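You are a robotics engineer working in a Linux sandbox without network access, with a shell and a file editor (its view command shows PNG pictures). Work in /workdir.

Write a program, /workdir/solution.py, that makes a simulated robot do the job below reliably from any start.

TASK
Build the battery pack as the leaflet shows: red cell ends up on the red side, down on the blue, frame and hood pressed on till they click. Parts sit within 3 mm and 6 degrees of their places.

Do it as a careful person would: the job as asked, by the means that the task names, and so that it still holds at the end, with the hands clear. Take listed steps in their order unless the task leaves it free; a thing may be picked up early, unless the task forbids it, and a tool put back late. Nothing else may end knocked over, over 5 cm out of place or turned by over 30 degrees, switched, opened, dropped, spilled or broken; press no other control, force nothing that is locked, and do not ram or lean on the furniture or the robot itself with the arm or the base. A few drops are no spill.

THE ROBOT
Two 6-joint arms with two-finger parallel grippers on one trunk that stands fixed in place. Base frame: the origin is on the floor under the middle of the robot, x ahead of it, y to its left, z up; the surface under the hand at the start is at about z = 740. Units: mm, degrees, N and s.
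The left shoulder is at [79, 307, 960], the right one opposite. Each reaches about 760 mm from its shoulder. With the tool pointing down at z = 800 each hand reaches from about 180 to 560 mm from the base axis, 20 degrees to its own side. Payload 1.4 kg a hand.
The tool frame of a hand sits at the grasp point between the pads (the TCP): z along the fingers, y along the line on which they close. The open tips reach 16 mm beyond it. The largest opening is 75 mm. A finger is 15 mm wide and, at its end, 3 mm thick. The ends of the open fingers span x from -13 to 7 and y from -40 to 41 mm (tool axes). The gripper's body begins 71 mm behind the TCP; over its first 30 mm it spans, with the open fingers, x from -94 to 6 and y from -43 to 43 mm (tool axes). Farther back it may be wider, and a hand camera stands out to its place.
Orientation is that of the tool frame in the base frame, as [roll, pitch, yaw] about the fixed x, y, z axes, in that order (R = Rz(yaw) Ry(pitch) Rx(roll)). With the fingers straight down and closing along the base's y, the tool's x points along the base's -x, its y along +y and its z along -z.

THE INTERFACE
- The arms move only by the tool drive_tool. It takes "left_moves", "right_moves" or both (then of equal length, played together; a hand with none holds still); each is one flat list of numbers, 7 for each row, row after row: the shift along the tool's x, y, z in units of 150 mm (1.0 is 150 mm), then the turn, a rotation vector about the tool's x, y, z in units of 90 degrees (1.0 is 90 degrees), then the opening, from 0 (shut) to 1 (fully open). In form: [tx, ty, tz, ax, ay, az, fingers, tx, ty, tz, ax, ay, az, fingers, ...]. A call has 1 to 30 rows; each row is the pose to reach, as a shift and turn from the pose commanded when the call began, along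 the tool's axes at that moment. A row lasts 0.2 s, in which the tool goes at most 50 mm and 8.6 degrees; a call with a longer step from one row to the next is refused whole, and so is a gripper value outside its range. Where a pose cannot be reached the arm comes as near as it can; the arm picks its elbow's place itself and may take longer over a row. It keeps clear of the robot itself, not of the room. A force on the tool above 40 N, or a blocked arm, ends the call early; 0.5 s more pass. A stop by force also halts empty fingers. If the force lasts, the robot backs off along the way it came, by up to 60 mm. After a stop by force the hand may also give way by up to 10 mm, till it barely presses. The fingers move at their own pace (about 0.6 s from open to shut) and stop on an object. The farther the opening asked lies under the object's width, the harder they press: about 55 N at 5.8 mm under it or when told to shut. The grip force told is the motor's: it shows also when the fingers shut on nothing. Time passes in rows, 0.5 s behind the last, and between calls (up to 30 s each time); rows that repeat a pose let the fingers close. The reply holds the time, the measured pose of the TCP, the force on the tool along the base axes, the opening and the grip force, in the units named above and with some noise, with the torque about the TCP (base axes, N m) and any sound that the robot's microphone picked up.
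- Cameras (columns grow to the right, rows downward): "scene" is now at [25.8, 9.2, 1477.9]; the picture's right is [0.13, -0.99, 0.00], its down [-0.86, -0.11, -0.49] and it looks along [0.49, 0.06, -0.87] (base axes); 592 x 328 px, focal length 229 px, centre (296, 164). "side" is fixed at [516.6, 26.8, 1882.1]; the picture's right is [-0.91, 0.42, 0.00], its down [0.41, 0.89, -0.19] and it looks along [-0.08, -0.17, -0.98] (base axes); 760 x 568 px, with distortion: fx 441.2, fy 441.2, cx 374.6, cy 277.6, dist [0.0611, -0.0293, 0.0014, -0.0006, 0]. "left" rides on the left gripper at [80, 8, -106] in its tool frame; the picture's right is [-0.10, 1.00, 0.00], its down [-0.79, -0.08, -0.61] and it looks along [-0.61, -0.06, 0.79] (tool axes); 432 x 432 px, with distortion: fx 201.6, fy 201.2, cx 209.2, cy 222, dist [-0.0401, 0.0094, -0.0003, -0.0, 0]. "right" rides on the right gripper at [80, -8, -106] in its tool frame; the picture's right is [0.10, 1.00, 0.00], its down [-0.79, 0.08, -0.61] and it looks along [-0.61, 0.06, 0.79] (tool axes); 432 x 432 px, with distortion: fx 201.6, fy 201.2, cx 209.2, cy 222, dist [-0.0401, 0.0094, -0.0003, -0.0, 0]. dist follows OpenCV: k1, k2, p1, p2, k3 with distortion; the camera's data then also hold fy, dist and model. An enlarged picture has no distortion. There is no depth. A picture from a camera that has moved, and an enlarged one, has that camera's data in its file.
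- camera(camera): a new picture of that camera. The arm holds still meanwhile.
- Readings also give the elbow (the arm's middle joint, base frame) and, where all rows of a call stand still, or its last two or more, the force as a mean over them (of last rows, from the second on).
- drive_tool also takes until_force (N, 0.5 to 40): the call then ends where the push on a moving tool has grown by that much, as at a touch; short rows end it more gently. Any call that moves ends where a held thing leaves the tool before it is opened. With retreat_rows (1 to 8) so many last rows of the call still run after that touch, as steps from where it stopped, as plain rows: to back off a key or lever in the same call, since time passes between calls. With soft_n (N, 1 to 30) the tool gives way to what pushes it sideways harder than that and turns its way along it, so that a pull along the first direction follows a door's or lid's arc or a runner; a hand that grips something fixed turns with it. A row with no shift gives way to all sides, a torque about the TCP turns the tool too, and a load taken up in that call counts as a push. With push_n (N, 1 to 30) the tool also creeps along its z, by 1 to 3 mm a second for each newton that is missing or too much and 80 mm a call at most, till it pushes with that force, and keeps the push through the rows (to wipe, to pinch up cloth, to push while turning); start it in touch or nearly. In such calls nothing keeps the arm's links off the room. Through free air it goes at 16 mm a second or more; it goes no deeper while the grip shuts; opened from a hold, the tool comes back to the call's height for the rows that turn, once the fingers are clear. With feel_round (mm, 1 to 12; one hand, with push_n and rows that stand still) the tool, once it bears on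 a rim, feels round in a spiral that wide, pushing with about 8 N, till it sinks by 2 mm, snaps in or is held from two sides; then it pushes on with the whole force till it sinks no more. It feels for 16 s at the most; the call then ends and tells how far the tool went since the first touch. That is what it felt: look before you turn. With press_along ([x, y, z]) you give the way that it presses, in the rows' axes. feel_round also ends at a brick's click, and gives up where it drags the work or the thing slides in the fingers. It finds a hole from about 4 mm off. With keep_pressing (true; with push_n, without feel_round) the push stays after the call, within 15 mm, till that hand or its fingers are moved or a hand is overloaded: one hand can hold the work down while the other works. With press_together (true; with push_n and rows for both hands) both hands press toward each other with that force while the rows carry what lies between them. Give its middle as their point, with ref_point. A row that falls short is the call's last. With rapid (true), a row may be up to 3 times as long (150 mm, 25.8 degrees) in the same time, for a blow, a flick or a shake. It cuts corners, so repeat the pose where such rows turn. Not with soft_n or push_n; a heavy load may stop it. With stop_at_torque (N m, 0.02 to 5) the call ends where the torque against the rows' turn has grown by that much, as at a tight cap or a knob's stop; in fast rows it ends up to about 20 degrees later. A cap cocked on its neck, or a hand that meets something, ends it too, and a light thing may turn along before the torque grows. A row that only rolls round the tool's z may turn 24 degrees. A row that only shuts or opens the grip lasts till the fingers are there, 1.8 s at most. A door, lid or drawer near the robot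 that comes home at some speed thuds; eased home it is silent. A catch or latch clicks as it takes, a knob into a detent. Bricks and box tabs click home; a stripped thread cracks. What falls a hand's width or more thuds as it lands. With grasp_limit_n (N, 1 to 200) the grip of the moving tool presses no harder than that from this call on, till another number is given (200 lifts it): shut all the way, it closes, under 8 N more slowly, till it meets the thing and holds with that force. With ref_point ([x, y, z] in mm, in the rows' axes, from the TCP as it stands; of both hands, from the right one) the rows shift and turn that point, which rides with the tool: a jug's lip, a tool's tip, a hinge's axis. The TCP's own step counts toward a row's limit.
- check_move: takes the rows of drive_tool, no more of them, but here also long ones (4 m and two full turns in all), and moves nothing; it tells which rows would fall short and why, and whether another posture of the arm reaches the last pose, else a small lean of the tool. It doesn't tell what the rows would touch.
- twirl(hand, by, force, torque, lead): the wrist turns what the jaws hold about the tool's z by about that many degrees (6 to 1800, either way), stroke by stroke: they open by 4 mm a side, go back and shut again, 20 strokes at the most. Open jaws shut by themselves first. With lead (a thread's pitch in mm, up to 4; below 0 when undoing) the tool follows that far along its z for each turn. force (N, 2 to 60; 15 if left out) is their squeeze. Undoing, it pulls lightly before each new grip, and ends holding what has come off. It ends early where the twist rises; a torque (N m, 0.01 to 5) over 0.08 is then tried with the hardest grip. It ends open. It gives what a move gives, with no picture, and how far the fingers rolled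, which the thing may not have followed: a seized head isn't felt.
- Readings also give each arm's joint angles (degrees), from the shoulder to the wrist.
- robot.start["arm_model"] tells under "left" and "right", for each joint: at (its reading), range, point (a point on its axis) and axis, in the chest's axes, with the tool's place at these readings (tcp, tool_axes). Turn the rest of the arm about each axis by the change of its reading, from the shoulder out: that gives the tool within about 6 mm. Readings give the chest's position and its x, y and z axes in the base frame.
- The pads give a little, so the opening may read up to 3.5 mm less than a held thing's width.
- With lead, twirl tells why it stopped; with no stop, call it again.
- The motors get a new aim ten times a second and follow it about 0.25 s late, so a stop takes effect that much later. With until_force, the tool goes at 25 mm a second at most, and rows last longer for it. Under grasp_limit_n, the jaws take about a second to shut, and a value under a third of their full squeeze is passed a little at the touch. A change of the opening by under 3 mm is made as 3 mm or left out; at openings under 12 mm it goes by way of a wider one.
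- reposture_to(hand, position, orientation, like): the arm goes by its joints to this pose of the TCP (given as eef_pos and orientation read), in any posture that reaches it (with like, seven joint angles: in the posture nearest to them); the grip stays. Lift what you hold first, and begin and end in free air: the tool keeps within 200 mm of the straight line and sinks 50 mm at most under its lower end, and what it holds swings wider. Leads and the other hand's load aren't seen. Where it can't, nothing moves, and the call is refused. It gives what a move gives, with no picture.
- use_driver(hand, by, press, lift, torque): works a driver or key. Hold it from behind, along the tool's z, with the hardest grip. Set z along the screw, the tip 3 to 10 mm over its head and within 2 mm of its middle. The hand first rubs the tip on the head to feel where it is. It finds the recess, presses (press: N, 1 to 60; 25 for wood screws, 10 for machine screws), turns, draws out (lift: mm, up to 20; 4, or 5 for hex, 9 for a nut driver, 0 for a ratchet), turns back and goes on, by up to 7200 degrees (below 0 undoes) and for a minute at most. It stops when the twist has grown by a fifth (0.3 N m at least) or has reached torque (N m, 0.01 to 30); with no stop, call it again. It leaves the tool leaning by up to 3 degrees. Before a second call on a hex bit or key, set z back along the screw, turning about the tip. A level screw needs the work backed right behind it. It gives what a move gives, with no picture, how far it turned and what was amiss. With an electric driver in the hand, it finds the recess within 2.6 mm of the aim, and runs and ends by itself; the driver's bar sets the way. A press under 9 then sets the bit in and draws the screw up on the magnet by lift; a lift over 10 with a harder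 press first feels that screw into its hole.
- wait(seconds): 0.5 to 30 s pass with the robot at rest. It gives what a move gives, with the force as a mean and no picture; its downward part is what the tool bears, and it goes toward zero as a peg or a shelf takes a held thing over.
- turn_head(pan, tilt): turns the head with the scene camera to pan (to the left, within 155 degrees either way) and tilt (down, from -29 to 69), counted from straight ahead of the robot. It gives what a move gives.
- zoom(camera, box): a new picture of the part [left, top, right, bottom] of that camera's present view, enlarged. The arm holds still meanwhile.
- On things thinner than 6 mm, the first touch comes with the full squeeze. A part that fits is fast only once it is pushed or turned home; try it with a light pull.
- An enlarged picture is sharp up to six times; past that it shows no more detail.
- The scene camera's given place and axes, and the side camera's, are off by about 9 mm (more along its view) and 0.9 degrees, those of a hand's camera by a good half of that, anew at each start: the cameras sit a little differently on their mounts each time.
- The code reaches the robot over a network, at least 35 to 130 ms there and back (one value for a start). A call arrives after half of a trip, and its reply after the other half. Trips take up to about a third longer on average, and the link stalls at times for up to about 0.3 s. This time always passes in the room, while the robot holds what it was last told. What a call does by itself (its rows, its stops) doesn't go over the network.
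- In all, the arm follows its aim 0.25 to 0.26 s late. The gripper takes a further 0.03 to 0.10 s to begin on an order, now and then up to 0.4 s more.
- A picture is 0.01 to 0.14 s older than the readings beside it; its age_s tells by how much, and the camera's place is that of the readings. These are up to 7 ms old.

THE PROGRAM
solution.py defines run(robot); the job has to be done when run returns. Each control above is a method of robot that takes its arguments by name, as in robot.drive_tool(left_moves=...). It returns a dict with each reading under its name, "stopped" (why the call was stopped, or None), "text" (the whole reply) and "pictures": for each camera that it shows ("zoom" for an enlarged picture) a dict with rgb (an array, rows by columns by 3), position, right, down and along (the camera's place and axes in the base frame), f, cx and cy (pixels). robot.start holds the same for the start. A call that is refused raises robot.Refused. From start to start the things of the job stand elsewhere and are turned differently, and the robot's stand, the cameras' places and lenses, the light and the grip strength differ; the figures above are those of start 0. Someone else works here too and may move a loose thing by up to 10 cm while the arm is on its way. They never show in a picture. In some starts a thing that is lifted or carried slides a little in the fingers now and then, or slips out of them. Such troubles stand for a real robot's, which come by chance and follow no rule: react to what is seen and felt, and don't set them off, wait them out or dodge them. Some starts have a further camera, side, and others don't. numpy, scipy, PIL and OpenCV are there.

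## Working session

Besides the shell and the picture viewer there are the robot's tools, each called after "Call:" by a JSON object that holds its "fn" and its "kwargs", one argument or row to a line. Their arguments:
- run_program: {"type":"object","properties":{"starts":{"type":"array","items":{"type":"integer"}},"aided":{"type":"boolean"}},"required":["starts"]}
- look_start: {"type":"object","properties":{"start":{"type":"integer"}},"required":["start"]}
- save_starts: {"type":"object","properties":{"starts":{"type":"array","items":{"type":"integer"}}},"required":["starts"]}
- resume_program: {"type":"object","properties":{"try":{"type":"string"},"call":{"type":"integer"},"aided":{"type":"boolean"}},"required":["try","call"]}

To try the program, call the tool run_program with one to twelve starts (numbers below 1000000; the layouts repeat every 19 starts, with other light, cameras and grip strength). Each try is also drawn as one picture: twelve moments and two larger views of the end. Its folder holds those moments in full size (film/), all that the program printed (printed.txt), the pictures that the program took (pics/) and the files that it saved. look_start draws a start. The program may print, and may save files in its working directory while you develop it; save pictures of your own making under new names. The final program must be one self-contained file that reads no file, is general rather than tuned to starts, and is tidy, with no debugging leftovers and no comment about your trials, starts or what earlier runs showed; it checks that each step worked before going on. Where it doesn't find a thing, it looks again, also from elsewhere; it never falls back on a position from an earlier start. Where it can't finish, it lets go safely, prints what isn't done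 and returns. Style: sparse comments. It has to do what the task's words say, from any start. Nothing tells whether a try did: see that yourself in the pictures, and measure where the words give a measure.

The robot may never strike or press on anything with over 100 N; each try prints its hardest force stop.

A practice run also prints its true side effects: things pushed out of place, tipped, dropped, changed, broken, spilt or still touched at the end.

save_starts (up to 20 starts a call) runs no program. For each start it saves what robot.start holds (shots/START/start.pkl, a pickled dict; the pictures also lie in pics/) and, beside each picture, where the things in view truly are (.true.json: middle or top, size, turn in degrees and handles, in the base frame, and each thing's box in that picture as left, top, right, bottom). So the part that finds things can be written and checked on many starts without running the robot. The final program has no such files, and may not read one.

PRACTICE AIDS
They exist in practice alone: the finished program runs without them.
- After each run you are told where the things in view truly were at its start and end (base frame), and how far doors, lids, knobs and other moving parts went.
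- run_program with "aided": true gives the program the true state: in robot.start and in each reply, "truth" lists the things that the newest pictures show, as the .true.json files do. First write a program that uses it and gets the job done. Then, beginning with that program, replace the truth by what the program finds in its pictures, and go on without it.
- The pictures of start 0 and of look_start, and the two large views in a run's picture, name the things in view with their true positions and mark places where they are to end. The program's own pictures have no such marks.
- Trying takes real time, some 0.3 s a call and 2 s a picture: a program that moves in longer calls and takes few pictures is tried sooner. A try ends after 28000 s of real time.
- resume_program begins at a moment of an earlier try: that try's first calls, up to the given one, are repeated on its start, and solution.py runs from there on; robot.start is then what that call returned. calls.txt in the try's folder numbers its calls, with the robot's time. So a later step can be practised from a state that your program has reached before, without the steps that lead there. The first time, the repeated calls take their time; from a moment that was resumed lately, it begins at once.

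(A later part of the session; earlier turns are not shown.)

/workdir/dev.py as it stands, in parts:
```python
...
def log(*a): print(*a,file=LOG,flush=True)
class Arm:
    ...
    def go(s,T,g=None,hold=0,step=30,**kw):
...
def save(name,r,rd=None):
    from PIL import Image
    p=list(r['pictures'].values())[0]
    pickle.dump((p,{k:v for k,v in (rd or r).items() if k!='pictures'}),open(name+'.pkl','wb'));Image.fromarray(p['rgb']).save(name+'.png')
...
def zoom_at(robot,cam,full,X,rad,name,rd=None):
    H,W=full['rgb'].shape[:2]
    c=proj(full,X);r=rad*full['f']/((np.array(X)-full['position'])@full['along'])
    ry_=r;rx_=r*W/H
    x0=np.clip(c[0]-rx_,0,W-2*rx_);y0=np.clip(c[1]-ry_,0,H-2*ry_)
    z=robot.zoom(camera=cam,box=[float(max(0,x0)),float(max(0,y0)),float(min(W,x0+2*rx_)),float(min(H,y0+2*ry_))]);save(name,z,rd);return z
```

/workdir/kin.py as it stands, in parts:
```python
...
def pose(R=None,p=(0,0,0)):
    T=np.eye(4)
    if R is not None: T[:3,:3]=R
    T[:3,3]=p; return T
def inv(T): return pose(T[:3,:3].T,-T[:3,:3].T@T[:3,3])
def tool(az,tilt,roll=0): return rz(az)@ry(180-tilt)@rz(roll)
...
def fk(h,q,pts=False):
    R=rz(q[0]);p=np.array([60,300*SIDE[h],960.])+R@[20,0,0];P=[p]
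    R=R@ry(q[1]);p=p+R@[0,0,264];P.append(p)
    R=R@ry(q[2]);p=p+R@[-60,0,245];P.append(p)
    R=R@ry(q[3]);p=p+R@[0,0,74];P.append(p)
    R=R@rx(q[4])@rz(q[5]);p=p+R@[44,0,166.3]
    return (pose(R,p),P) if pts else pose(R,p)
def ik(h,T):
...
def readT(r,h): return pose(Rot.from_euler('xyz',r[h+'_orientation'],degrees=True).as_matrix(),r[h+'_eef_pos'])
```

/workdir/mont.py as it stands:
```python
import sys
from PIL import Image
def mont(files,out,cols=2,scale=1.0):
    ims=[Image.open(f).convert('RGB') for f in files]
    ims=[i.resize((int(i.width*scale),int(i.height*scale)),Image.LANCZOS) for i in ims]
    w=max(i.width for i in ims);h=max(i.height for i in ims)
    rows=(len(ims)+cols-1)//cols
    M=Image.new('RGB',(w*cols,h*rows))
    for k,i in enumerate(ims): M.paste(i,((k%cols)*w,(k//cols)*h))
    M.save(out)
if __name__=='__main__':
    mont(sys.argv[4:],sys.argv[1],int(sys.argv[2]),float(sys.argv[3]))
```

View /tmp/a.png

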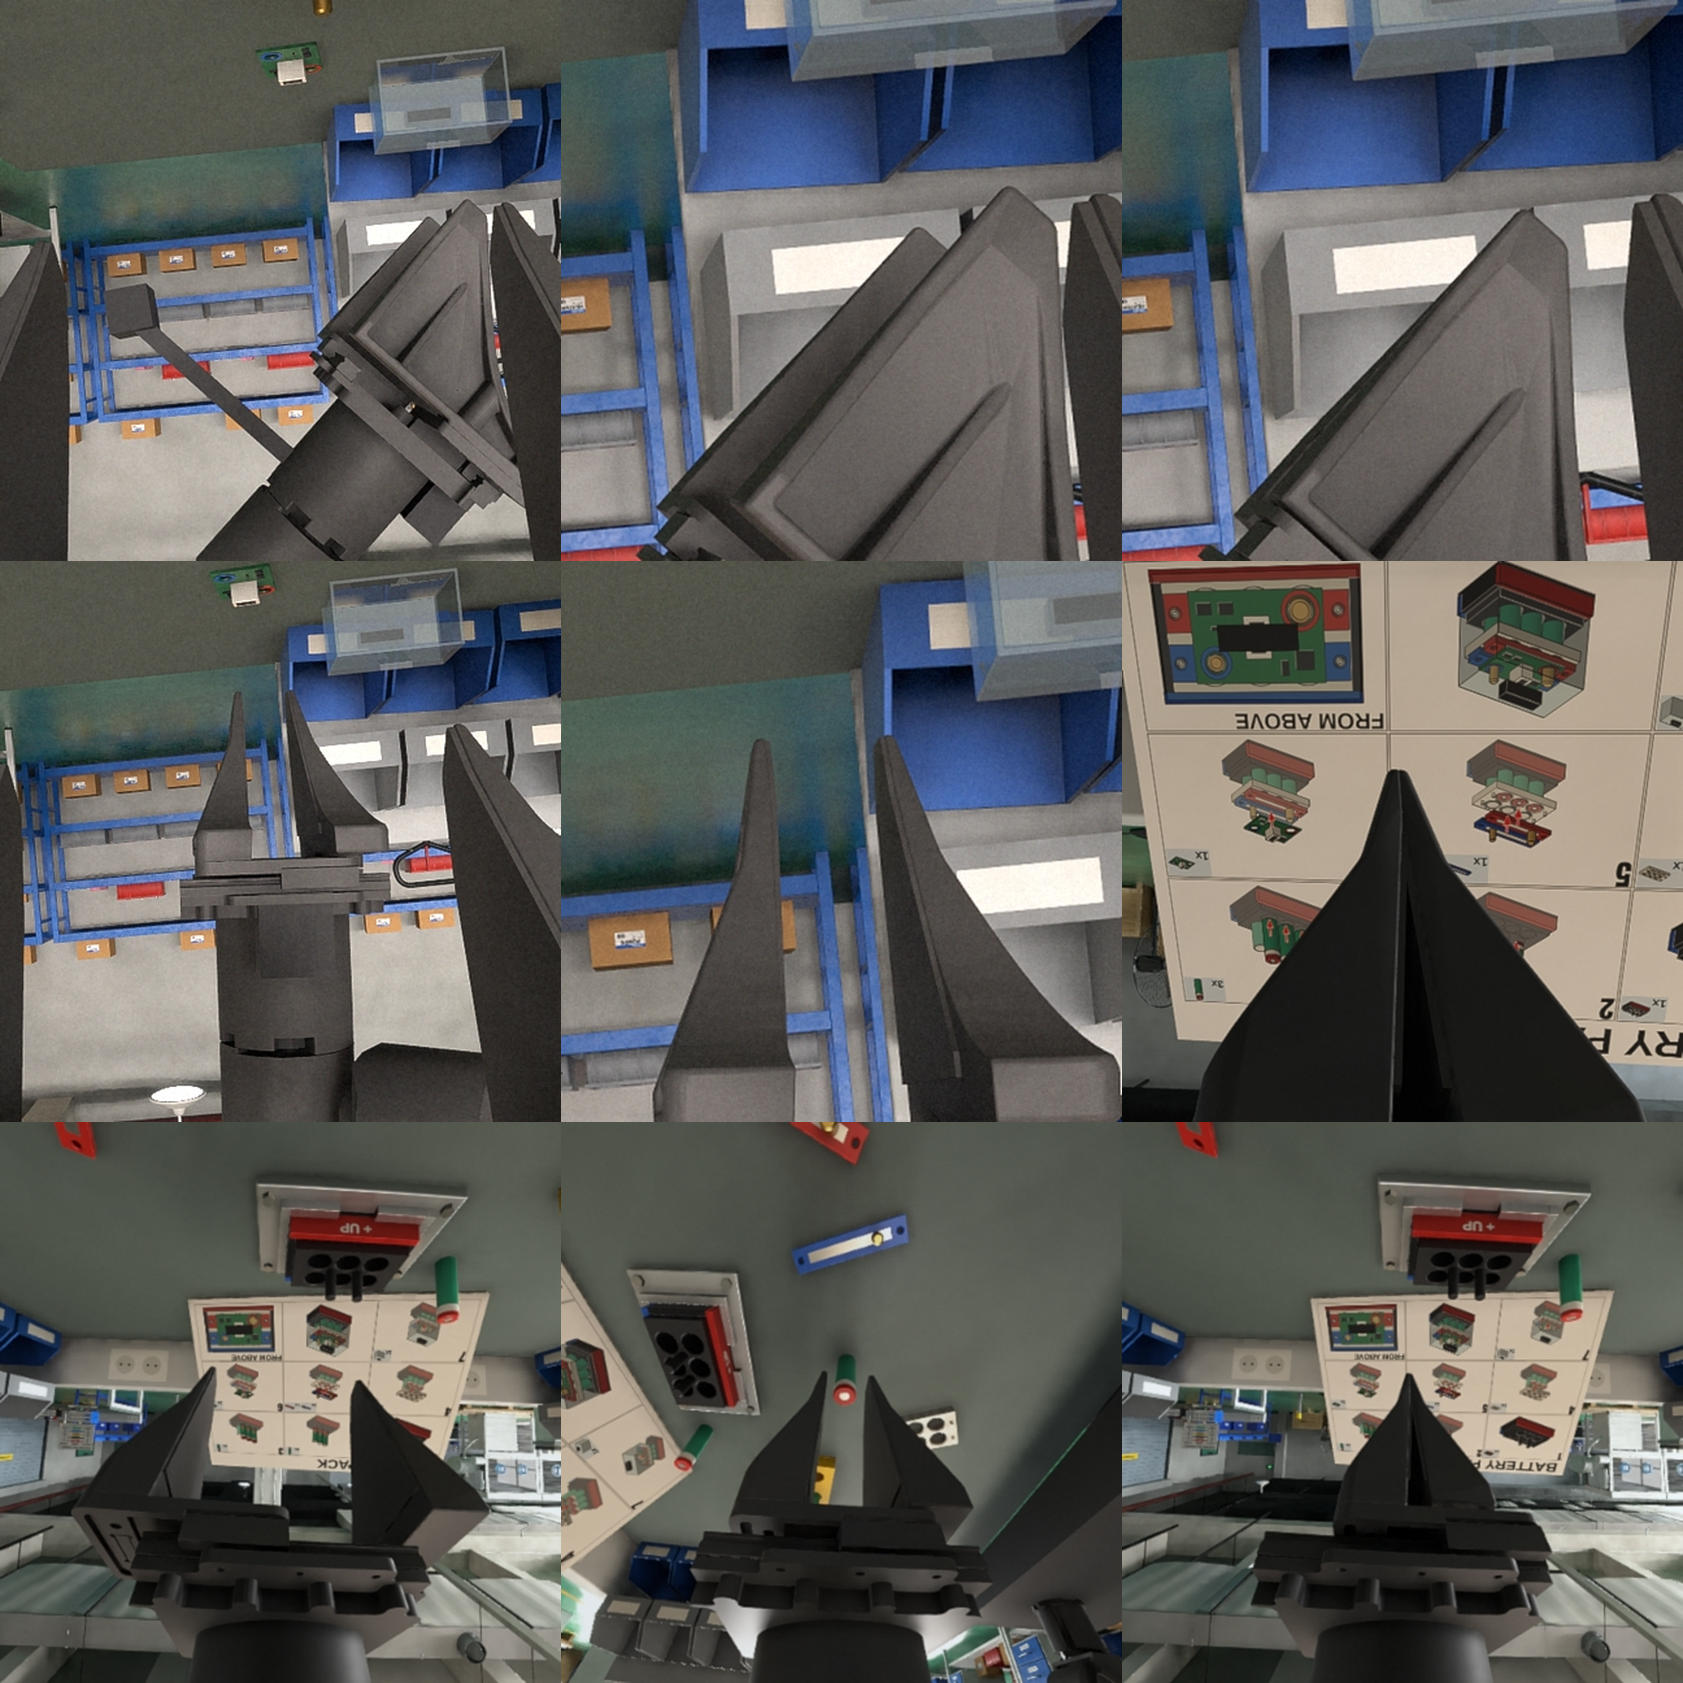

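```bash
cd /workdir
cat >> dev.py <<'EOF'
def cam_in_tool(st,h):
    p=st['pictures'][h];return inv(readT(st,h))@pose(np.array([p['right'],p['down'],p['along']]).T,p['position'])
def full_cam(st,h,T):
    C=T@cam_in_tool(st,h);p=dict(st['pictures'][h]);p.update(position=C[:3,3],right=C[:3,0],down=C[:3,1],along=C[:3,2]);return p
def view_pose(X,az,dep,dist,tilt):
    R=tool(az,tilt);d=np.array([np.cos(dep*D)*np.cos(az*D),np.cos(dep*D)*np.sin(az*D),-np.sin(dep*D)])
    return pose(R,np.array(X)-d*dist-R@[80,0,-106])
EOF
cat > solution.py <<'EOF'
import sys;sys.path.insert(0,'/workdir')
from dev import *
def run(robot):
    A=Arm(robot,'right');B=Arm(robot,'left');st=robot.start
    def shot(A,X,rad,name): zoom_at(robot,A.h,full_cam(st,A.h,readT(A.r,A.h)),X,rad,name,A.r)
    def views(A,X,rad,name,vs):
        for i,v in enumerate(vs):
            T=view_pose(X,*v);log(name,i,T[:3,3],ik(A.h,T))
            if ik(A.h,T)[1]<0 or T[2,3]<835: continue
            A.go(T,hold=1);shot(A,X,rad,f'{name}{i}')
    views(A,(553,-473,773),95,'hood',[(-20,70,270,15),(-70,55,260,15),(-90,45,260,25),(0,45,250,35)])
    views(A,(425,-397,745),55,'board',[(0,88,215,0),(0,45,200,35),(-60,45,200,35),(50,40,200,40)])
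    views(A,(463,-233,745),65,'red',[(0,88,215,0),(0,45,200,35),(60,40,200,35),(-40,40,200,40)])
    views(A,(423,-150,745),65,'blue',[(0,88,215,0),(0,45,200,35),(70,40,200,35)])
    views(A,(318,59,750),65,'frame',[(50,88,225,0),(60,50,220,30),(100,50,220,30)])
    views(A,(417,-35,780),55,'cell',[(30,70,200,10),(30,35,200,40)])
    views(A,(580,-40,780),100,'base',[(25,70,230,30),(20,50,200,35),(0,35,200,45),(60,45,220,30),(25,25,210,55),(-20,45,220,35)])
    views(A,(770,-110,800),60,'leaf',[(0,25,260,50)])
    X=(580,-40,780);T0=pose(tool(22,35),(575,-40,865));A.go(T0,hold=1)
    q0=ik('right',T0)[0];k=0
    for j in range(6):
        for d in (1,2,1,0,-2,0):
            q=q0.copy();q[j]+=d*(2 if j>2 else .7);A.go(fk('right',q),hold=1);shot(A,X,95,f'ser{k:02d}');k+=1
    A.go(pose(tool(0,10),(350,-300,950)))
    views(B,(479,195,770),95,'holder',[(-20,80,250,5),(-20,40,230,35)])
    views(B,(580,-40,780),100,'lbase',[(-30,50,230,40),(-60,40,220,45),(-10,35,220,50)])
EOF
```

```text
(no output)
```

Call:
{"fn": "run_program", "kwargs": {
  "starts": [0]
}}

```text
start 0: the program ran to its end; ended at 109 s after 124 calls; force stops 0; side effects: none; picture: runs/005_start0/film.png
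truly, at the start (base frame, mm): green pack cell middle [613.0, 86.0, 775.0], turned -39.0 degrees; green pack cell middle [519.0, 355.0, 775.0], turned -179.0 degrees; green pack cell middle [417.0, -35.0, 775.0], turned 68.0 degrees; green pack cell middle [500.0, 143.0, 779.0], turned -95.0 degrees; green pack cell middle [454.0, 197.0, 779.0], turned -95.0 degrees; green pack cell middle [508.0, 242.0, 779.0], turned -95.0 degrees; red bus bar middle [463.0, -233.0, 754.0], turned -24.0 degrees; blue bus bar middle [423.0, -150.0, 754.0], turned -162.0 degrees; green circuit board middle [425.0, -397.0, 749.0], turned 97.0 degrees; white spacer frame middle [318.0, 59.0, 749.0], turned -158.0 degrees; clear pack hood middle [553.0, -473.0, 773.0], turned 1.0 degrees; thing middle [521.0, 565.0, 778.0], turned -90.0 degrees; yellow cell holder middle [479.0, 195.0, 751.0], turned -95.0 degrees; thing middle [627.0, 565.0, 778.0], turned -90.0 degrees; thing middle [519.0, -645.0, 779.0], turned -90.0 degrees
truly, at the end (base frame, mm): green pack cell middle [613.0, 86.0, 775.0], turned -39.0 degrees; green pack cell middle [519.0, 355.0, 775.0], turned -179.0 degrees; green pack cell middle [417.0, -35.0, 775.0], turned 68.0 degrees; green pack cell middle [500.0, 143.0, 779.0], turned -95.0 degrees; green pack cell middle [454.0, 197.0, 779.0], turned -95.0 degrees; green pack cell middle [508.0, 242.0, 779.0], turned -95.0 degrees; red bus bar middle [463.0, -233.0, 754.0], turned -24.0 degrees; blue bus bar middle [423.0, -150.0, 754.0], turned -162.0 degrees; green circuit board middle [425.0, -397.0, 749.0], turned 97.0 degrees; white spacer frame middle [318.0, 59.0, 749.0], turned -158.0 degrees; clear pack hood middle [553.0, -473.0, 773.0], turned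 1.0 degrees; pack base middle [580.0, -40.0, 781.0], turned -90.0 degrees; battery pack leaflet middle [785.0, -15.0, 873.0], turned -82.0 degrees; yellow cell holder middle [479.0, 195.0, 751.0], turned -95.0 degrees; thing middle [519.0, -645.0, 779.0], turned -90.0 degrees
```

```bash
cd /workdir/runs/005_start0; grep -c . log.txt; ls *.png | grep -v ser | tr '\n' ' '; python3 ../../mont.py /tmp/a.png 4 1 hood?.png board?.png red?.png frame?.png cell1.png;python3 ../../mont.py /tmp/b.png 4 1 base?.png leaf0.png holder1.png
```

```text
32
base1.png base2.png base3.png base4.png base5.png blue0.png blue1.png board0.png board1.png board2.png board3.png cell0.png cell1.png film.png frame1.png frame2.png holder1.png hood1.png hood2.png hood3.png lbase0.png lbase1.png lbase2.png leaf0.png red1.png red3.png 
```

View /tmp/a.png

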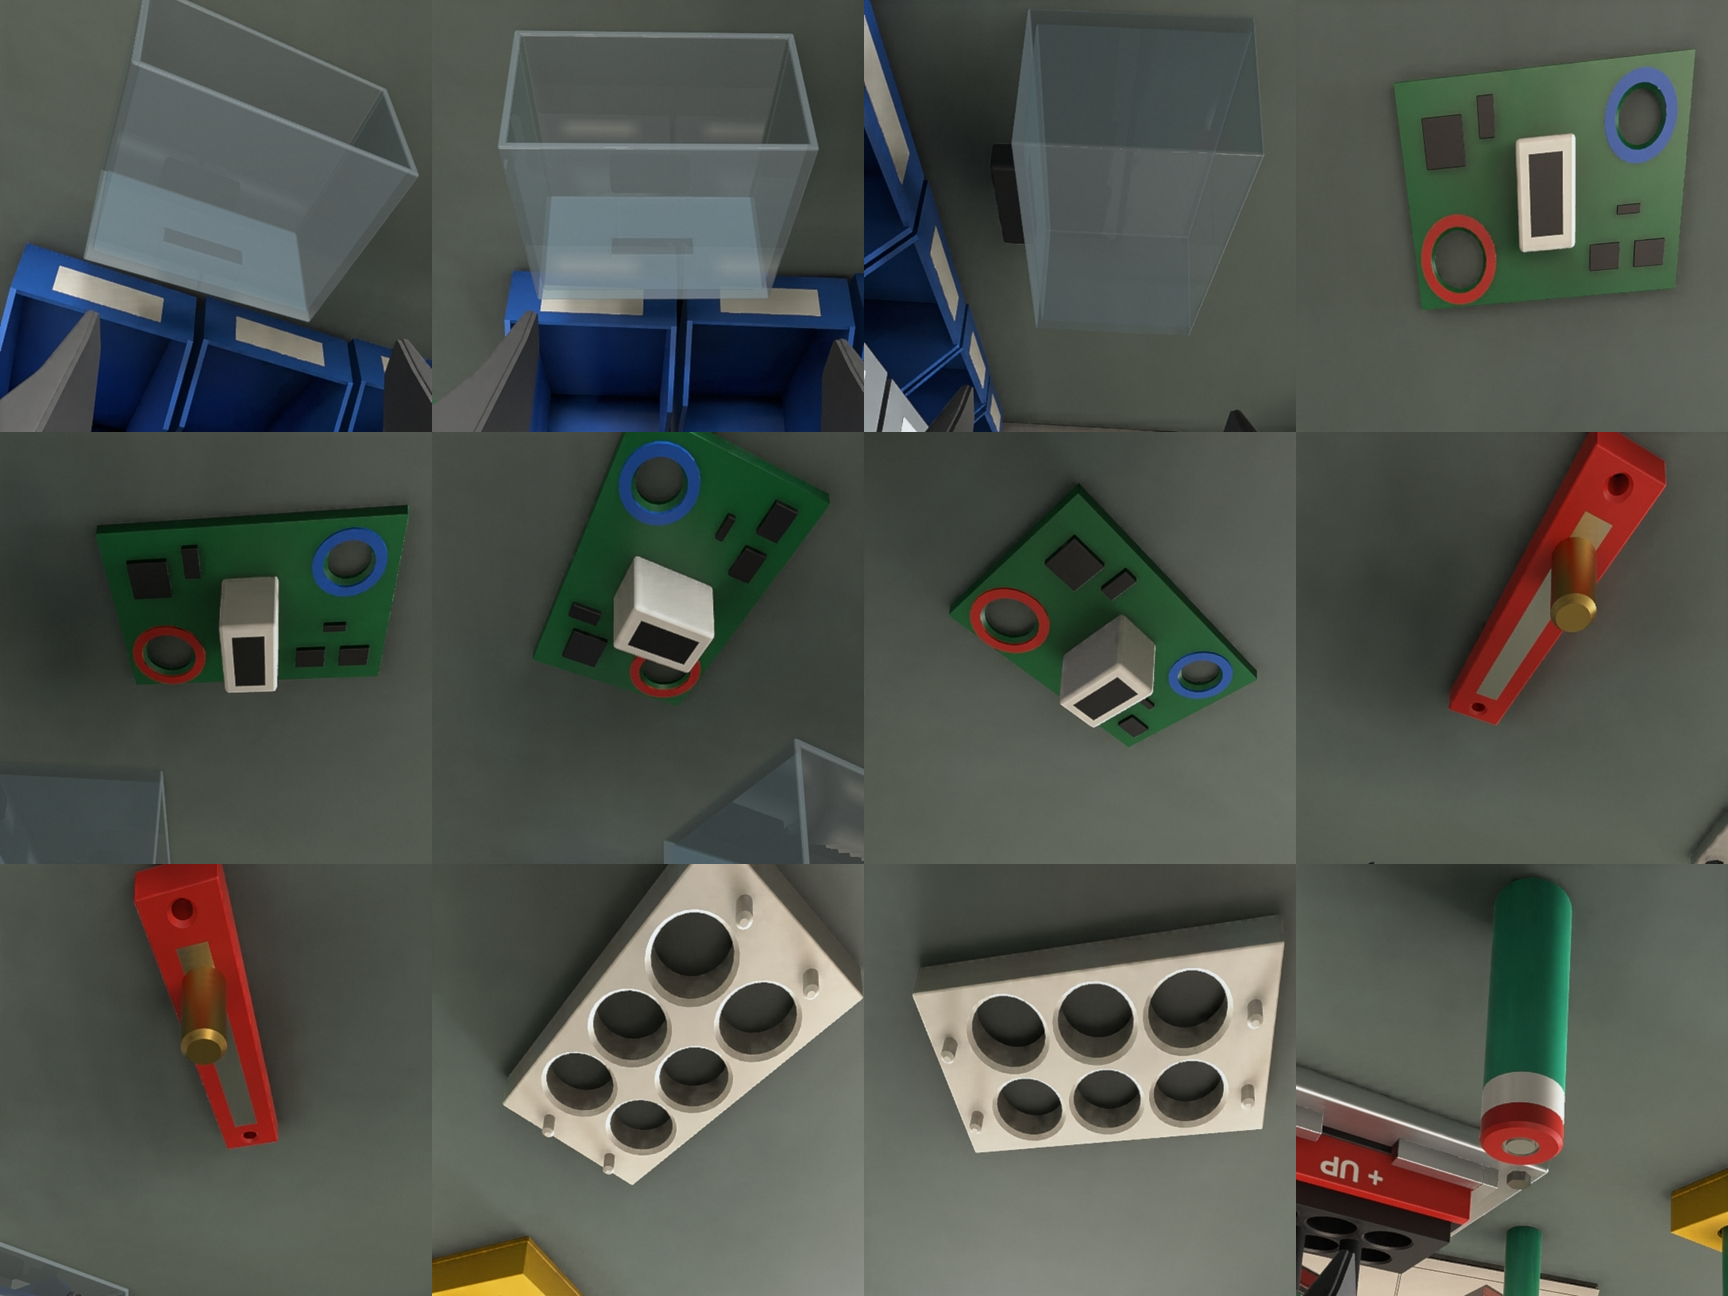

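View /tmp/b.png

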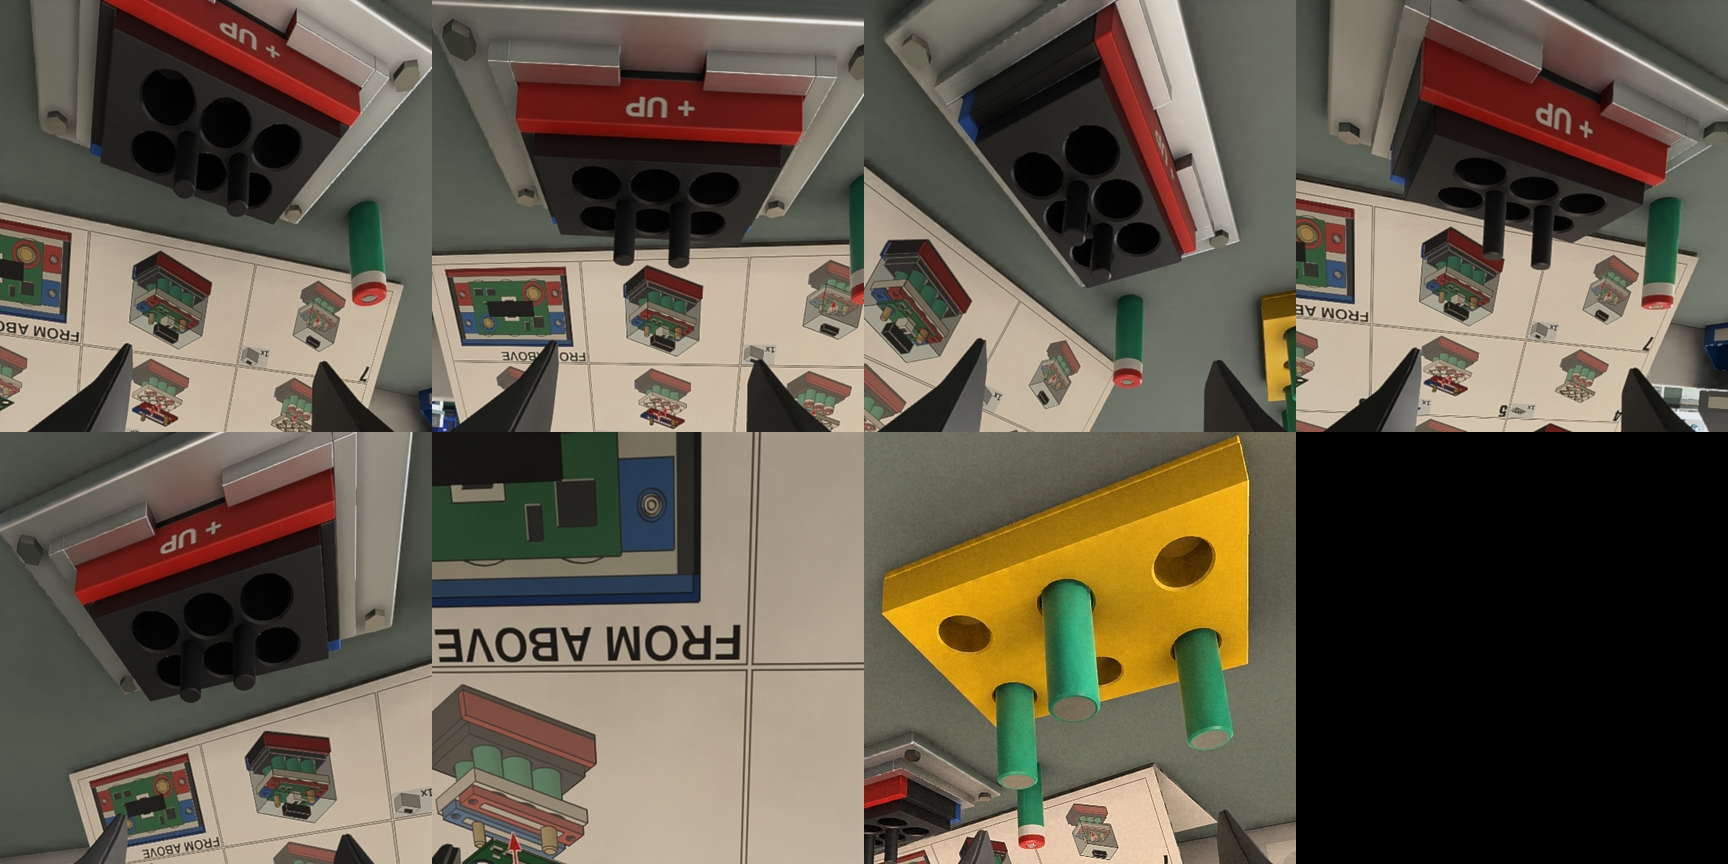

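```bash
cd /workdir
cat > vis.py <<'EOF'
import cv2
from kin import *

def twist(v):
    return pose(Rot.from_rotvec(np.asarray(v[3:], float), degrees=True).as_matrix(), v[:3])

def untwist(T):
    return np.r_[T[:3, 3], Rot.from_matrix(T[:3, :3]).as_rotvec(degrees=True)]

def apply(T, P):
    return np.asarray(P, float) @ T[:3, :3].T + T[:3, 3]

class Shape:
    """Boxes and upright rods, with the edges that a picture shows of them."""
    def __init__(self):
        self.P, self.T, self.boxes, self.rods, self.tubes = [], [], [], [], []

    def line(self, a, b, gap=2.5):
        a, b = np.array(a, float), np.array(b, float)
        length = np.linalg.norm(b - a)
        n = max(1, int(length / gap + .37))
        self.P += list(a + np.outer((np.arange(n) + .5) / n, b - a))
        self.T += [(b - a) / length] * n

    def rect(self, x0, x1, y0, y1, z, gap=2.5):
        c = [(x0, y0, z), (x1, y0, z), (x1, y1, z), (x0, y1, z)]
        for i in range(4):
            self.line(c[i - 1], c[i], gap)

    def ring(self, x, y, z, r, n=24):
        for a in np.arange(n) * 2 * np.pi / n:
            self.P.append(np.array([x + r * np.cos(a), y + r * np.sin(a), z]))
            self.T.append(np.array([-np.sin(a), np.cos(a), 0]))

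    def box(self, x0, x1, y0, y1, z0, z1, edges='tbv', gap=2.5):
        self.boxes.append([[min(x0, x1), min(y0, y1), z0], [max(x0, x1), max(y0, y1), z1]])
        if 't' in edges:
            self.rect(x0, x1, y0, y1, z1, gap)
        if 'b' in edges:
            self.rect(x0, x1, y0, y1, z0, gap)
        if 'v' in edges:
            for x in (x0, x1):
                for y in (y0, y1):
                    self.line((x, y, z0), (x, y, z1), gap * .7)

    def rod(self, x, y, r, z0, z1, sides=True):
        self.rods.append((x, y, r, z0, z1))
        if sides:
            self.tubes.append((x, y, r, z0, z1))

    def edges(self, eye):
        P, T = list(self.P), list(self.T)
        for x, y, r, z0, z1 in self.tubes:
            d = eye[:2] - (x, y)
            a, b = np.arctan2(d[1], d[0]), np.arccos(min(1, r / np.hypot(*d)))
            n = int((z1 - z0) / 1.7 + .37)
            for s in (a - b, a + b):
                for k in range(n):
                    P.append((x + r * np.cos(s), y + r * np.sin(s), z0 + (z1 - z0) * (k + .5) / n))
                    T.append((0, 0, 1.))
        return np.array(P), np.array(T)

    def hides(self, eye, P, grow=-.25):
        d = P - eye
        d = np.where(np.abs(d) < 1e-9, 1e-9, d)
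        end = 1 - .8 / np.linalg.norm(d, axis=1)
        out = np.zeros(len(P), bool)
        for lo, hi in self.boxes:
            a, b = (np.array(lo) - grow - eye) / d, (np.array(hi) + grow - eye) / d
            out |= np.maximum(np.minimum(a, b).max(1), 0) < np.minimum(np.maximum(a, b).min(1), end)
        A = (d[:, :2] ** 2).sum(1)
        for x, y, r, z0, z1 in self.rods:
            e = eye[:2] - (x, y)
            B = d[:, :2] @ e
            s = np.sqrt(np.maximum(B * B - A * (e @ e - (r + grow) ** 2), 0))
            a, b = (z0 - grow - eye[2]) / d[:, 2], (z1 + grow - eye[2]) / d[:, 2]
            t0 = np.maximum(np.maximum((-B - s) / A, np.minimum(a, b)), 0)
            out |= t0 < np.minimum(np.minimum((s - B) / A, np.maximum(a, b)), end)
        return out

class View:
    def __init__(self, pic):
        self.rgb, self.f, self.c = pic['rgb'], pic['f'], np.array([pic['cx'], pic['cy']]) - .5
        u, _, v = np.linalg.svd(np.array([pic['right'], pic['down'], pic['along']]).T)
        self.cam = pose(u @ v, pic['position'])
        self.size = np.array(self.rgb.shape[1::-1])
        self.img = cv2.GaussianBlur(self.rgb.astype(np.float32), (0, 0), .9)
        self.gx = cv2.Sobel(self.img, cv2.CV_32F, 1, 0, scale=.125)
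        self.gy = cv2.Sobel(self.img, cv2.CV_32F, 0, 1, scale=.125)
        self.level = cv2.GaussianBlur(self.img.mean(2), (0, 0), 2) + 25

    def pixel(self, X):
        return X[..., :2] / np.maximum(X[..., 2:], 1) * self.f + self.c

    def inside(self, uv, rim=3):
        return ((uv > rim) & (uv < self.size - 1 - rim)).all(-1)

    @staticmethod
    def sample(img, uv):
        uv = uv.astype(np.float32)
        return cv2.remap(img, uv[..., 0], uv[..., 1], cv2.INTER_LINEAR, borderMode=cv2.BORDER_REPLICATE)

    def peaks(self, uv, n, reach):
        """Offsets and strengths of the edges that cross each normal."""
        s = np.arange(-reach - 1, reach + 2.)
        t = n[:, ::-1] * (-1, 1)
        at = uv[:, None] + s[None, :, None] * n[:, None]
        gx = sum(self.sample(self.gx, at + k * t[:, None]) for k in (-1.5, 0, 1.5)) / 3
        gy = sum(self.sample(self.gy, at + k * t[:, None]) for k in (-1.5, 0, 1.5)) / 3
        g = np.linalg.norm(gx * n[:, None, :1] + gy * n[:, None, 1:], axis=2)
        across = np.linalg.norm(gx * t[:, None, :1] + gy * t[:, None, 1:], axis=2)
        a, b, c = g[:, :-2], g[:, 1:-1], g[:, 2:]
        top = (b > a) & (b >= c) & self.inside(at[:, 1:-1])
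        w = (np.maximum(g - 1.5 * across - .6, 0) / self.sample(self.level, at))[:, 1:-1]
        w = top * w * w / (w * w + .045 ** 2)
        return s[1:-1] + top * .5 * (a - c) / np.minimum(a - 2 * b + c, -1e-6), w

def visible(view, shape, T, others=()):
    """Edge points of the shape at T (camera frame) that nothing hides: points, pixels, normals."""
    eye = inv(T)[:3, 3]
    P, t = shape.edges(eye)
    X = apply(T, P)
    uv = view.pixel(X)
    t = view.pixel(X + .1 * t @ T[:3, :3].T) - uv
    length = np.linalg.norm(t, axis=1)
    ok = (X[:, 2] > 20) & view.inside(uv) & (length * X[:, 2] > .025 * view.f) & ~shape.hides(eye, P)
    for other, To in others:
        ok[ok] = ~other.hides(inv(To)[:3, 3], apply(inv(To), X[ok]), .6)
    return P[ok], uv[ok], (t[ok] / length[ok, None])[:, ::-1] * (-1, 1), ok

def slopes(view, T, P, n):
    """Change of each point's offset along its normal for a twist in the shape's frame."""
    X = apply(T, P)
    g = np.c_[n, -(n * X[:, :2]).sum(1) / X[:, 2]] * view.f / X[:, 2:] @ T[:3, :3]
    return np.c_[g, np.cross(P, g) * D]

def match(off, w, guess, sigma):
    k = w * np.exp(-.5 * ((off - guess[:, None]) / sigma) ** 2)
    total = k.sum(1) + 1e-9
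    return (k * off).sum(1) / total, total / (total + .15)

def refine(view, shape, T, spread, others=(), reach=(8, 4, 3), prior=None):
    """Fit the pose to the picture's edges. spread: how far (mm, degrees) it may be from the prior."""
    prior = T if prior is None else prior
    stiff = np.diag(1 / np.square(spread))
    for r in reach:
        P, uv, n, _ = visible(view, shape, T, others)
        if len(P) < 12:
            return T, 0., stiff
        off, w = view.peaks(uv, n, r)
        J, x, x0 = slopes(view, T, P, n), np.zeros(6), untwist(inv(T) @ prior)
        for sigma in np.geomspace(r * .55, max(.8, r * .2), 6):
            target, weight = match(off, w, J @ x, sigma)
            weight = weight / (4 * sigma ** 2)
            H = (J.T * weight) @ J + stiff
            x = np.linalg.solve(H, (J.T * weight) @ target + stiff @ x0)
        T = T @ twist(x)
    return T, float(match(off, w, J @ x, 1.)[1].mean()), H

def slide(view, shape, T, span, others=(), rolls=(0,), scales=(1,)):
    """Turn the line of sight to where the shape's edges agree best with the picture."""
    P, uv, n, _ = visible(view, shape, T, others)
    if len(P) < 12:
        return T
    if not hasattr(view, 'maps'):
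        view.maps = []
        for a in np.arange(8) * np.pi / 8:
            g = np.linalg.norm(view.gx * np.cos(a) + view.gy * np.sin(a), axis=2)
            across = np.linalg.norm(view.gy * np.cos(a) - view.gx * np.sin(a), axis=2)
            w = (np.maximum(g - 1.5 * across - .6, 0) / view.level).astype(np.float32)
            w = w * w / (w * w + .045 ** 2)
            w = cv2.GaussianBlur(cv2.dilate(w, np.ones((3, 3))), (0, 0), 1.2)
            view.maps.append(w - .5 * cv2.GaussianBlur(w, (0, 0), 7))
    span = int(span)
    pad = 2 * span + 40
    maps = [np.pad(m, pad) for m in view.maps]
    kind = np.round(np.arctan2(n[:, 1], n[:, 0]) / np.pi * 8).astype(int) % 8
    mid = apply(T, P).mean(0)
    g = np.arange(-span, span + 1) / span
    bias = 1 - .1 * (g[:, None] ** 2 + g ** 2)
    best = (-1, T)
    for roll in rolls:
        for scale in scales:
            Tk = pose(p=mid * (scale - 1)) @ twist(np.r_[0, 0, 0, mid / np.linalg.norm(mid) * roll]) @ T
            at = np.clip(np.round(view.pixel(apply(Tk, P))).astype(int), -span, view.size + span) + pad - span
            total = bias * sum(maps[k][v:v + 2 * span + 1, u:u + 2 * span + 1] for (u, v), k in zip(at, kind))
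            v, u = np.unravel_index(total.argmax(), total.shape)
            if total[v, u] > best[0]:
                to = mid + np.array([u - span, v - span, 0]) * mid[2] / view.f
                best = (total[v, u], pose(p=(to - mid) * scale) @ Tk)
    return best[1]
EOF
cat > dims.py <<'EOF'
from vis import *
import pickle,sys
from PIL import Image
np.set_printoptions(precision=2,suppress=True,linewidth=160)
def base(d):
    s=Shape()
    s.box(-d['px'],d['px'],-d['py'],d['py'],0,d['pz'],'t')
    s.box(-d['rx'],-d['ri'],-d['ry'],d['ry'],d['r0'],d['rz'])
    s.box(d['ri'],d['rx'],-d['ry'],d['ry'],d['r0'],d['rz'],'tv')
    s.box(-d['ri'],d['ri'],-55,55,10,d['rz']-1,'')
    s.box(-d['ux'],d['ux'],-d['uy'],d['uy'],d['rz'],d['uz'],'tv')
    for k in (-1,1):
        s.rod(0,k*d['qy'],d['qr'],d['uz'],d['qz']-1);s.ring(0,k*d['qy'],d['qz'],d['qr']-.6,12)
        for j in (-1,0,1): s.ring(k*d['hx'],j*d['hy'],d['uz'],d['hr'])
        for j in (-1,1):
            s.box(k*d['wi'],k*d['wx'],j*d['wg'],j*d['wy'],d['pz'],d['wz'],'')
            s.line((k*d['wx'],j*d['wg'],d['wz']),(k*d['wx'],j*d['wy'],d['wz']))
            s.line((k*d['wx'],j*d['wg'],d['wz']),(k*d['wi'],j*d['wg'],d['wz']))
            s.line((k*d['wx'],j*d['wg'],d['wz']),(k*d['wx'],j*d['wg'],d['pz']))
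        s.line((-d['wx'],k*d['wy'],d['wz']),(d['wx'],k*d['wy'],d['wz']))
        s.box(-d['wx'],d['wx'],k*57,k*d['wy'],d['pz'],d['wz'],'')
    return s
BASE=dict(px=56,py=83,pz=10,rx=35,ri=31,ry=56,r0=14,rz=34,ux=29,uy=51,uz=42,qy=13.2,qr=4,qz=72,hx=13,hy=26,hr=12,wi=36,wx=43,wg=15,wy=64,wz=17)
def frame(d):
    s=Shape();s.box(-d['x'],d['x'],-d['y'],d['y'],0,d['z'])
    for k in (-1,1):
        for j in (-1,0,1): s.ring(k*d['hx'],j*d['hy'],d['z'],d['hr'])
        for j in (-1,1): s.rod(k*d['qx'],j*d['qy'],d['qr'],d['z'],d['qz']-1);s.ring(k*d['qx'],j*d['qy'],d['qz'],d['qr']-.8,8)
    return s
FRAME=dict(x=28.5,y=50,z=10,hx=13,hy=26,hr=11.8,qx=13,qy=44,qr=2,qz=19)
def bar(d):
    s=Shape();s.box(-d['x'],d['x'],-d['y'],d['y'],0,d['z'])
    s.rect(-d['sx'],d['sx'],-d['sy'],d['sy'],d['z'])
    for j in (-1,1): s.ring(0,j*d['hy'],d['z'],d['hr'],12)
    s.rod(0,d['qy'],d['qr'],d['z'],d['qz']-d['c']);s.ring(0,d['qy'],d['qz'],d['qr']-d['c'],16);s.ring(0,d['qy'],d['qz']-d['c'],d['qr'],16)
    return s
RED=dict(x=10,y=49.5,z=8,sx=4,sy=36,hy=44,hr=3,qy=23,qr=5.5,qz=28,c=1.3);BLUE=dict(RED,qr=4)
def board(d):
    s=Shape();s.box(-d['x'],d['x'],-d['y'],d['y'],0,d['z'])
    s.box(-d['cx'],d['cx'],-d['cy'],d['cy'],d['z'],d['cz']);s.rect(-d['kx'],d['kx'],-d['ky'],d['ky'],d['cz'])
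    for r in ('ro','ri'): s.ring(-d['rx'],d['ry'],d['z'],d[r])
    for r in ('bo','bi'): s.ring(d['bx'],-d['by'],d['z'],d[r])
    return s
BOARD=dict(x=24,y=36,z=3,cx=10,cy=7,cz=19,kx=7.5,ky=4,rx=13,ry=24,bx=13,by=24,ro=10,ri=7.5,bo=8.5,bi=6)
def cell(d):
    s=Shape();s.rod(0,0,d['r'],1,69);s.ring(0,0,0.5,d['r']-.2);s.ring(0,0,d['a'],d['r']);s.ring(0,0,d['b'],d['r']);s.ring(0,0,d['z'],d['t']);s.ring(0,0,d['z'],d['k'],12)
    return s
CELL=dict(r=10.5,a=58,b=64,z=70,t=9.8,k=4)
def hood(d):
    s=Shape();s.rect(-d['x'],d['x'],-d['y'],d['y'],0);s.rect(-d['xi'],d['xi'],-d['yi'],d['yi'],0)
    s.box(-d['x'],d['x'],-d['y'],d['y'],0,d['z'],'tv');s.box(-d['hx'],d['hx'],-d['hy'],d['hy'],d['z'],d['hz']);s.boxes=[]
    return s
HOOD=dict(x=32.5,y=54,xi=30,yi=51.5,z=85,hx=6,hy=22,hz=99)
def load(n,run='005_start0'):
    p,r=pickle.load(open(f'runs/{run}/{n}.pkl','rb'));v=View(p);v.r=r;return v
def draw(v,items,k=1.5):
    im=cv2.resize((255*(v.rgb/255.)**.7).astype(np.uint8),None,fx=k,fy=k,interpolation=cv2.INTER_CUBIC)
    for s,T,*o in items:
        P,uv,n,_=visible(v,s,T,*o)
        for u in uv: cv2.circle(im,tuple(np.round(((u+.5)*k-.5)*8).astype(int)),6,(255,0,255),-1,cv2.LINE_AA,3)
    return im
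def sheet(ims,out,cols=3):
    h=max(i.shape[0] for i in ims);w=max(i.shape[1] for i in ims);M=np.zeros((h*((len(ims)+cols-1)//cols),w*cols,3),np.uint8)
    for k,i in enumerate(ims): M[k//cols*h:k//cols*h+i.shape[0],k%cols*w:k%cols*w+i.shape[1]]=i
    Image.fromarray(M).save(out)
def bundle(make,d,views,Ts,fixed,reach=(10,8,6,5,4,3,3)):
    d=dict(d);keys=[k for k in d if k not in fixed];d0=np.array([d[k] for k in keys],float);m=len(keys)
    for r in reach:
        s=make(d);ss=[make(dict(d,**{k:d[k]+1e-3})) for k in keys];Js=[];offs=[];ws=[]
        for i,(v,T) in enumerate(zip(views,Ts)):
            P,uv,n,ok=visible(v,s,T);off,w=v.peaks(uv,n,r);J=np.zeros((len(P),m+6*len(views)));J[:,m+6*i:m+6*i+6]=slopes(v,T,P,n)
            for j,t in enumerate(ss): J[:,j]=((v.pixel(apply(T,t.edges(inv(T)[:3,3])[0][ok]))-uv)*n).sum(1)*1e3
            Js.append(J);offs.append(off);ws.append(w)
        J=np.vstack(Js);off=np.vstack(offs);w=np.vstack(ws);x=np.zeros(J.shape[1]);S=np.r_[np.ones(m)*.3,np.ones(6*len(views))*.01]
        for sg in np.geomspace(r*.55,max(.8,r*.2),8):
            t,wt=match(off,w,J@x,sg);wt=wt/sg**2;x=np.linalg.solve((J.T*wt)@J+np.diag(S),(J.T*wt)@t)
        for j,k in enumerate(keys): d[k]+=x[j]
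        Ts=[T@twist(x[m+6*i:m+6*i+6]) for i,T in enumerate(Ts)]
    print(make.__name__,{k:round(float(x),2) for k,x in d.items()},'q',match(off,w,J@x,1.)[1].mean() if 0 else '')
    return d,Ts
def job(make,d,names,W,fixed,run='005_start0'):
    vs=[load(n,run) for n in names];s=make(d);Ts=[]
    for v in vs:
        T=slide(v,s,inv(v.cam)@W,60,rolls=(-6,-4,-2,0,2,4,6),scales=(.92,.96,1,1.04,1.08));Ts.append(refine(v,s,T,[9,9,9,5,5,5],reach=(12,8,6))[0])
    d,Ts=bundle(make,d,vs,Ts,fixed)
    for n,v,T in zip(names,vs,Ts):
        C=W@inv(T);print('  ',n,'true-read cam',C[:3,3]-v.cam[:3,3],Rot.from_matrix(C[:3,:3]@v.cam[:3,:3].T).as_rotvec(degrees=True))
    return [draw(v,[(make(d),T)],1.25) for v,T in zip(vs,Ts)]
if __name__=='__main__':
    ims=job(base,BASE,'base1 base2 base3 base4 base5 lbase0 lbase1 lbase2'.split(),pose(None,(580,-40,740)),['ry','qz'])
    sheet(ims[:6],'/tmp/a.png')
EOF
python3 dims.py
```

```text
base {'px': 54.13, 'py': 84.23, 'pz': 10.5, 'rx': 34.85, 'ri': 28.49, 'ry': 56.0, 'r0': 14.24, 'rz': 33.76, 'ux': 28.41, 'uy': 50.03, 'uz': 43.69, 'qy': 13.03, 'qr': 5.04, 'qz': 72.0, 'hx': 13.19, 'hy': 26.18, 'hr': 10.78, 'wi': 36.0, 'wx': 43.53, 'wg': 16.02, 'wy': 64.56, 'wz': 19.46} q 
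   base1 true-read cam [-4.34  7.26  4.46] [ 1.05 -1.93 -3.36]
   base2 true-read cam [-3.36  4.13  5.8 ] [ 1.8  -2.26 -3.41]
   base3 true-read cam [-5.62  8.13  6.27] [-0.49 -1.52 -3.4 ]
   base4 true-read cam [-4.84  3.09  8.02] [ 2.16 -1.05 -3.13]
   base5 true-read cam [-1.95  3.52  1.97] [ 1.14 -3.27 -3.3 ]
   lbase0 true-read cam [-16.41  -3.94  -2.34] [-0.73 -1.98  1.62]
   lbase1 true-read cam [-16.21   0.1   -0.95] [ 0.17 -1.46  1.65]
   lbase2 true-read cam [-15.24  -7.69  -2.71] [-1.02 -1.99  1.37]
```

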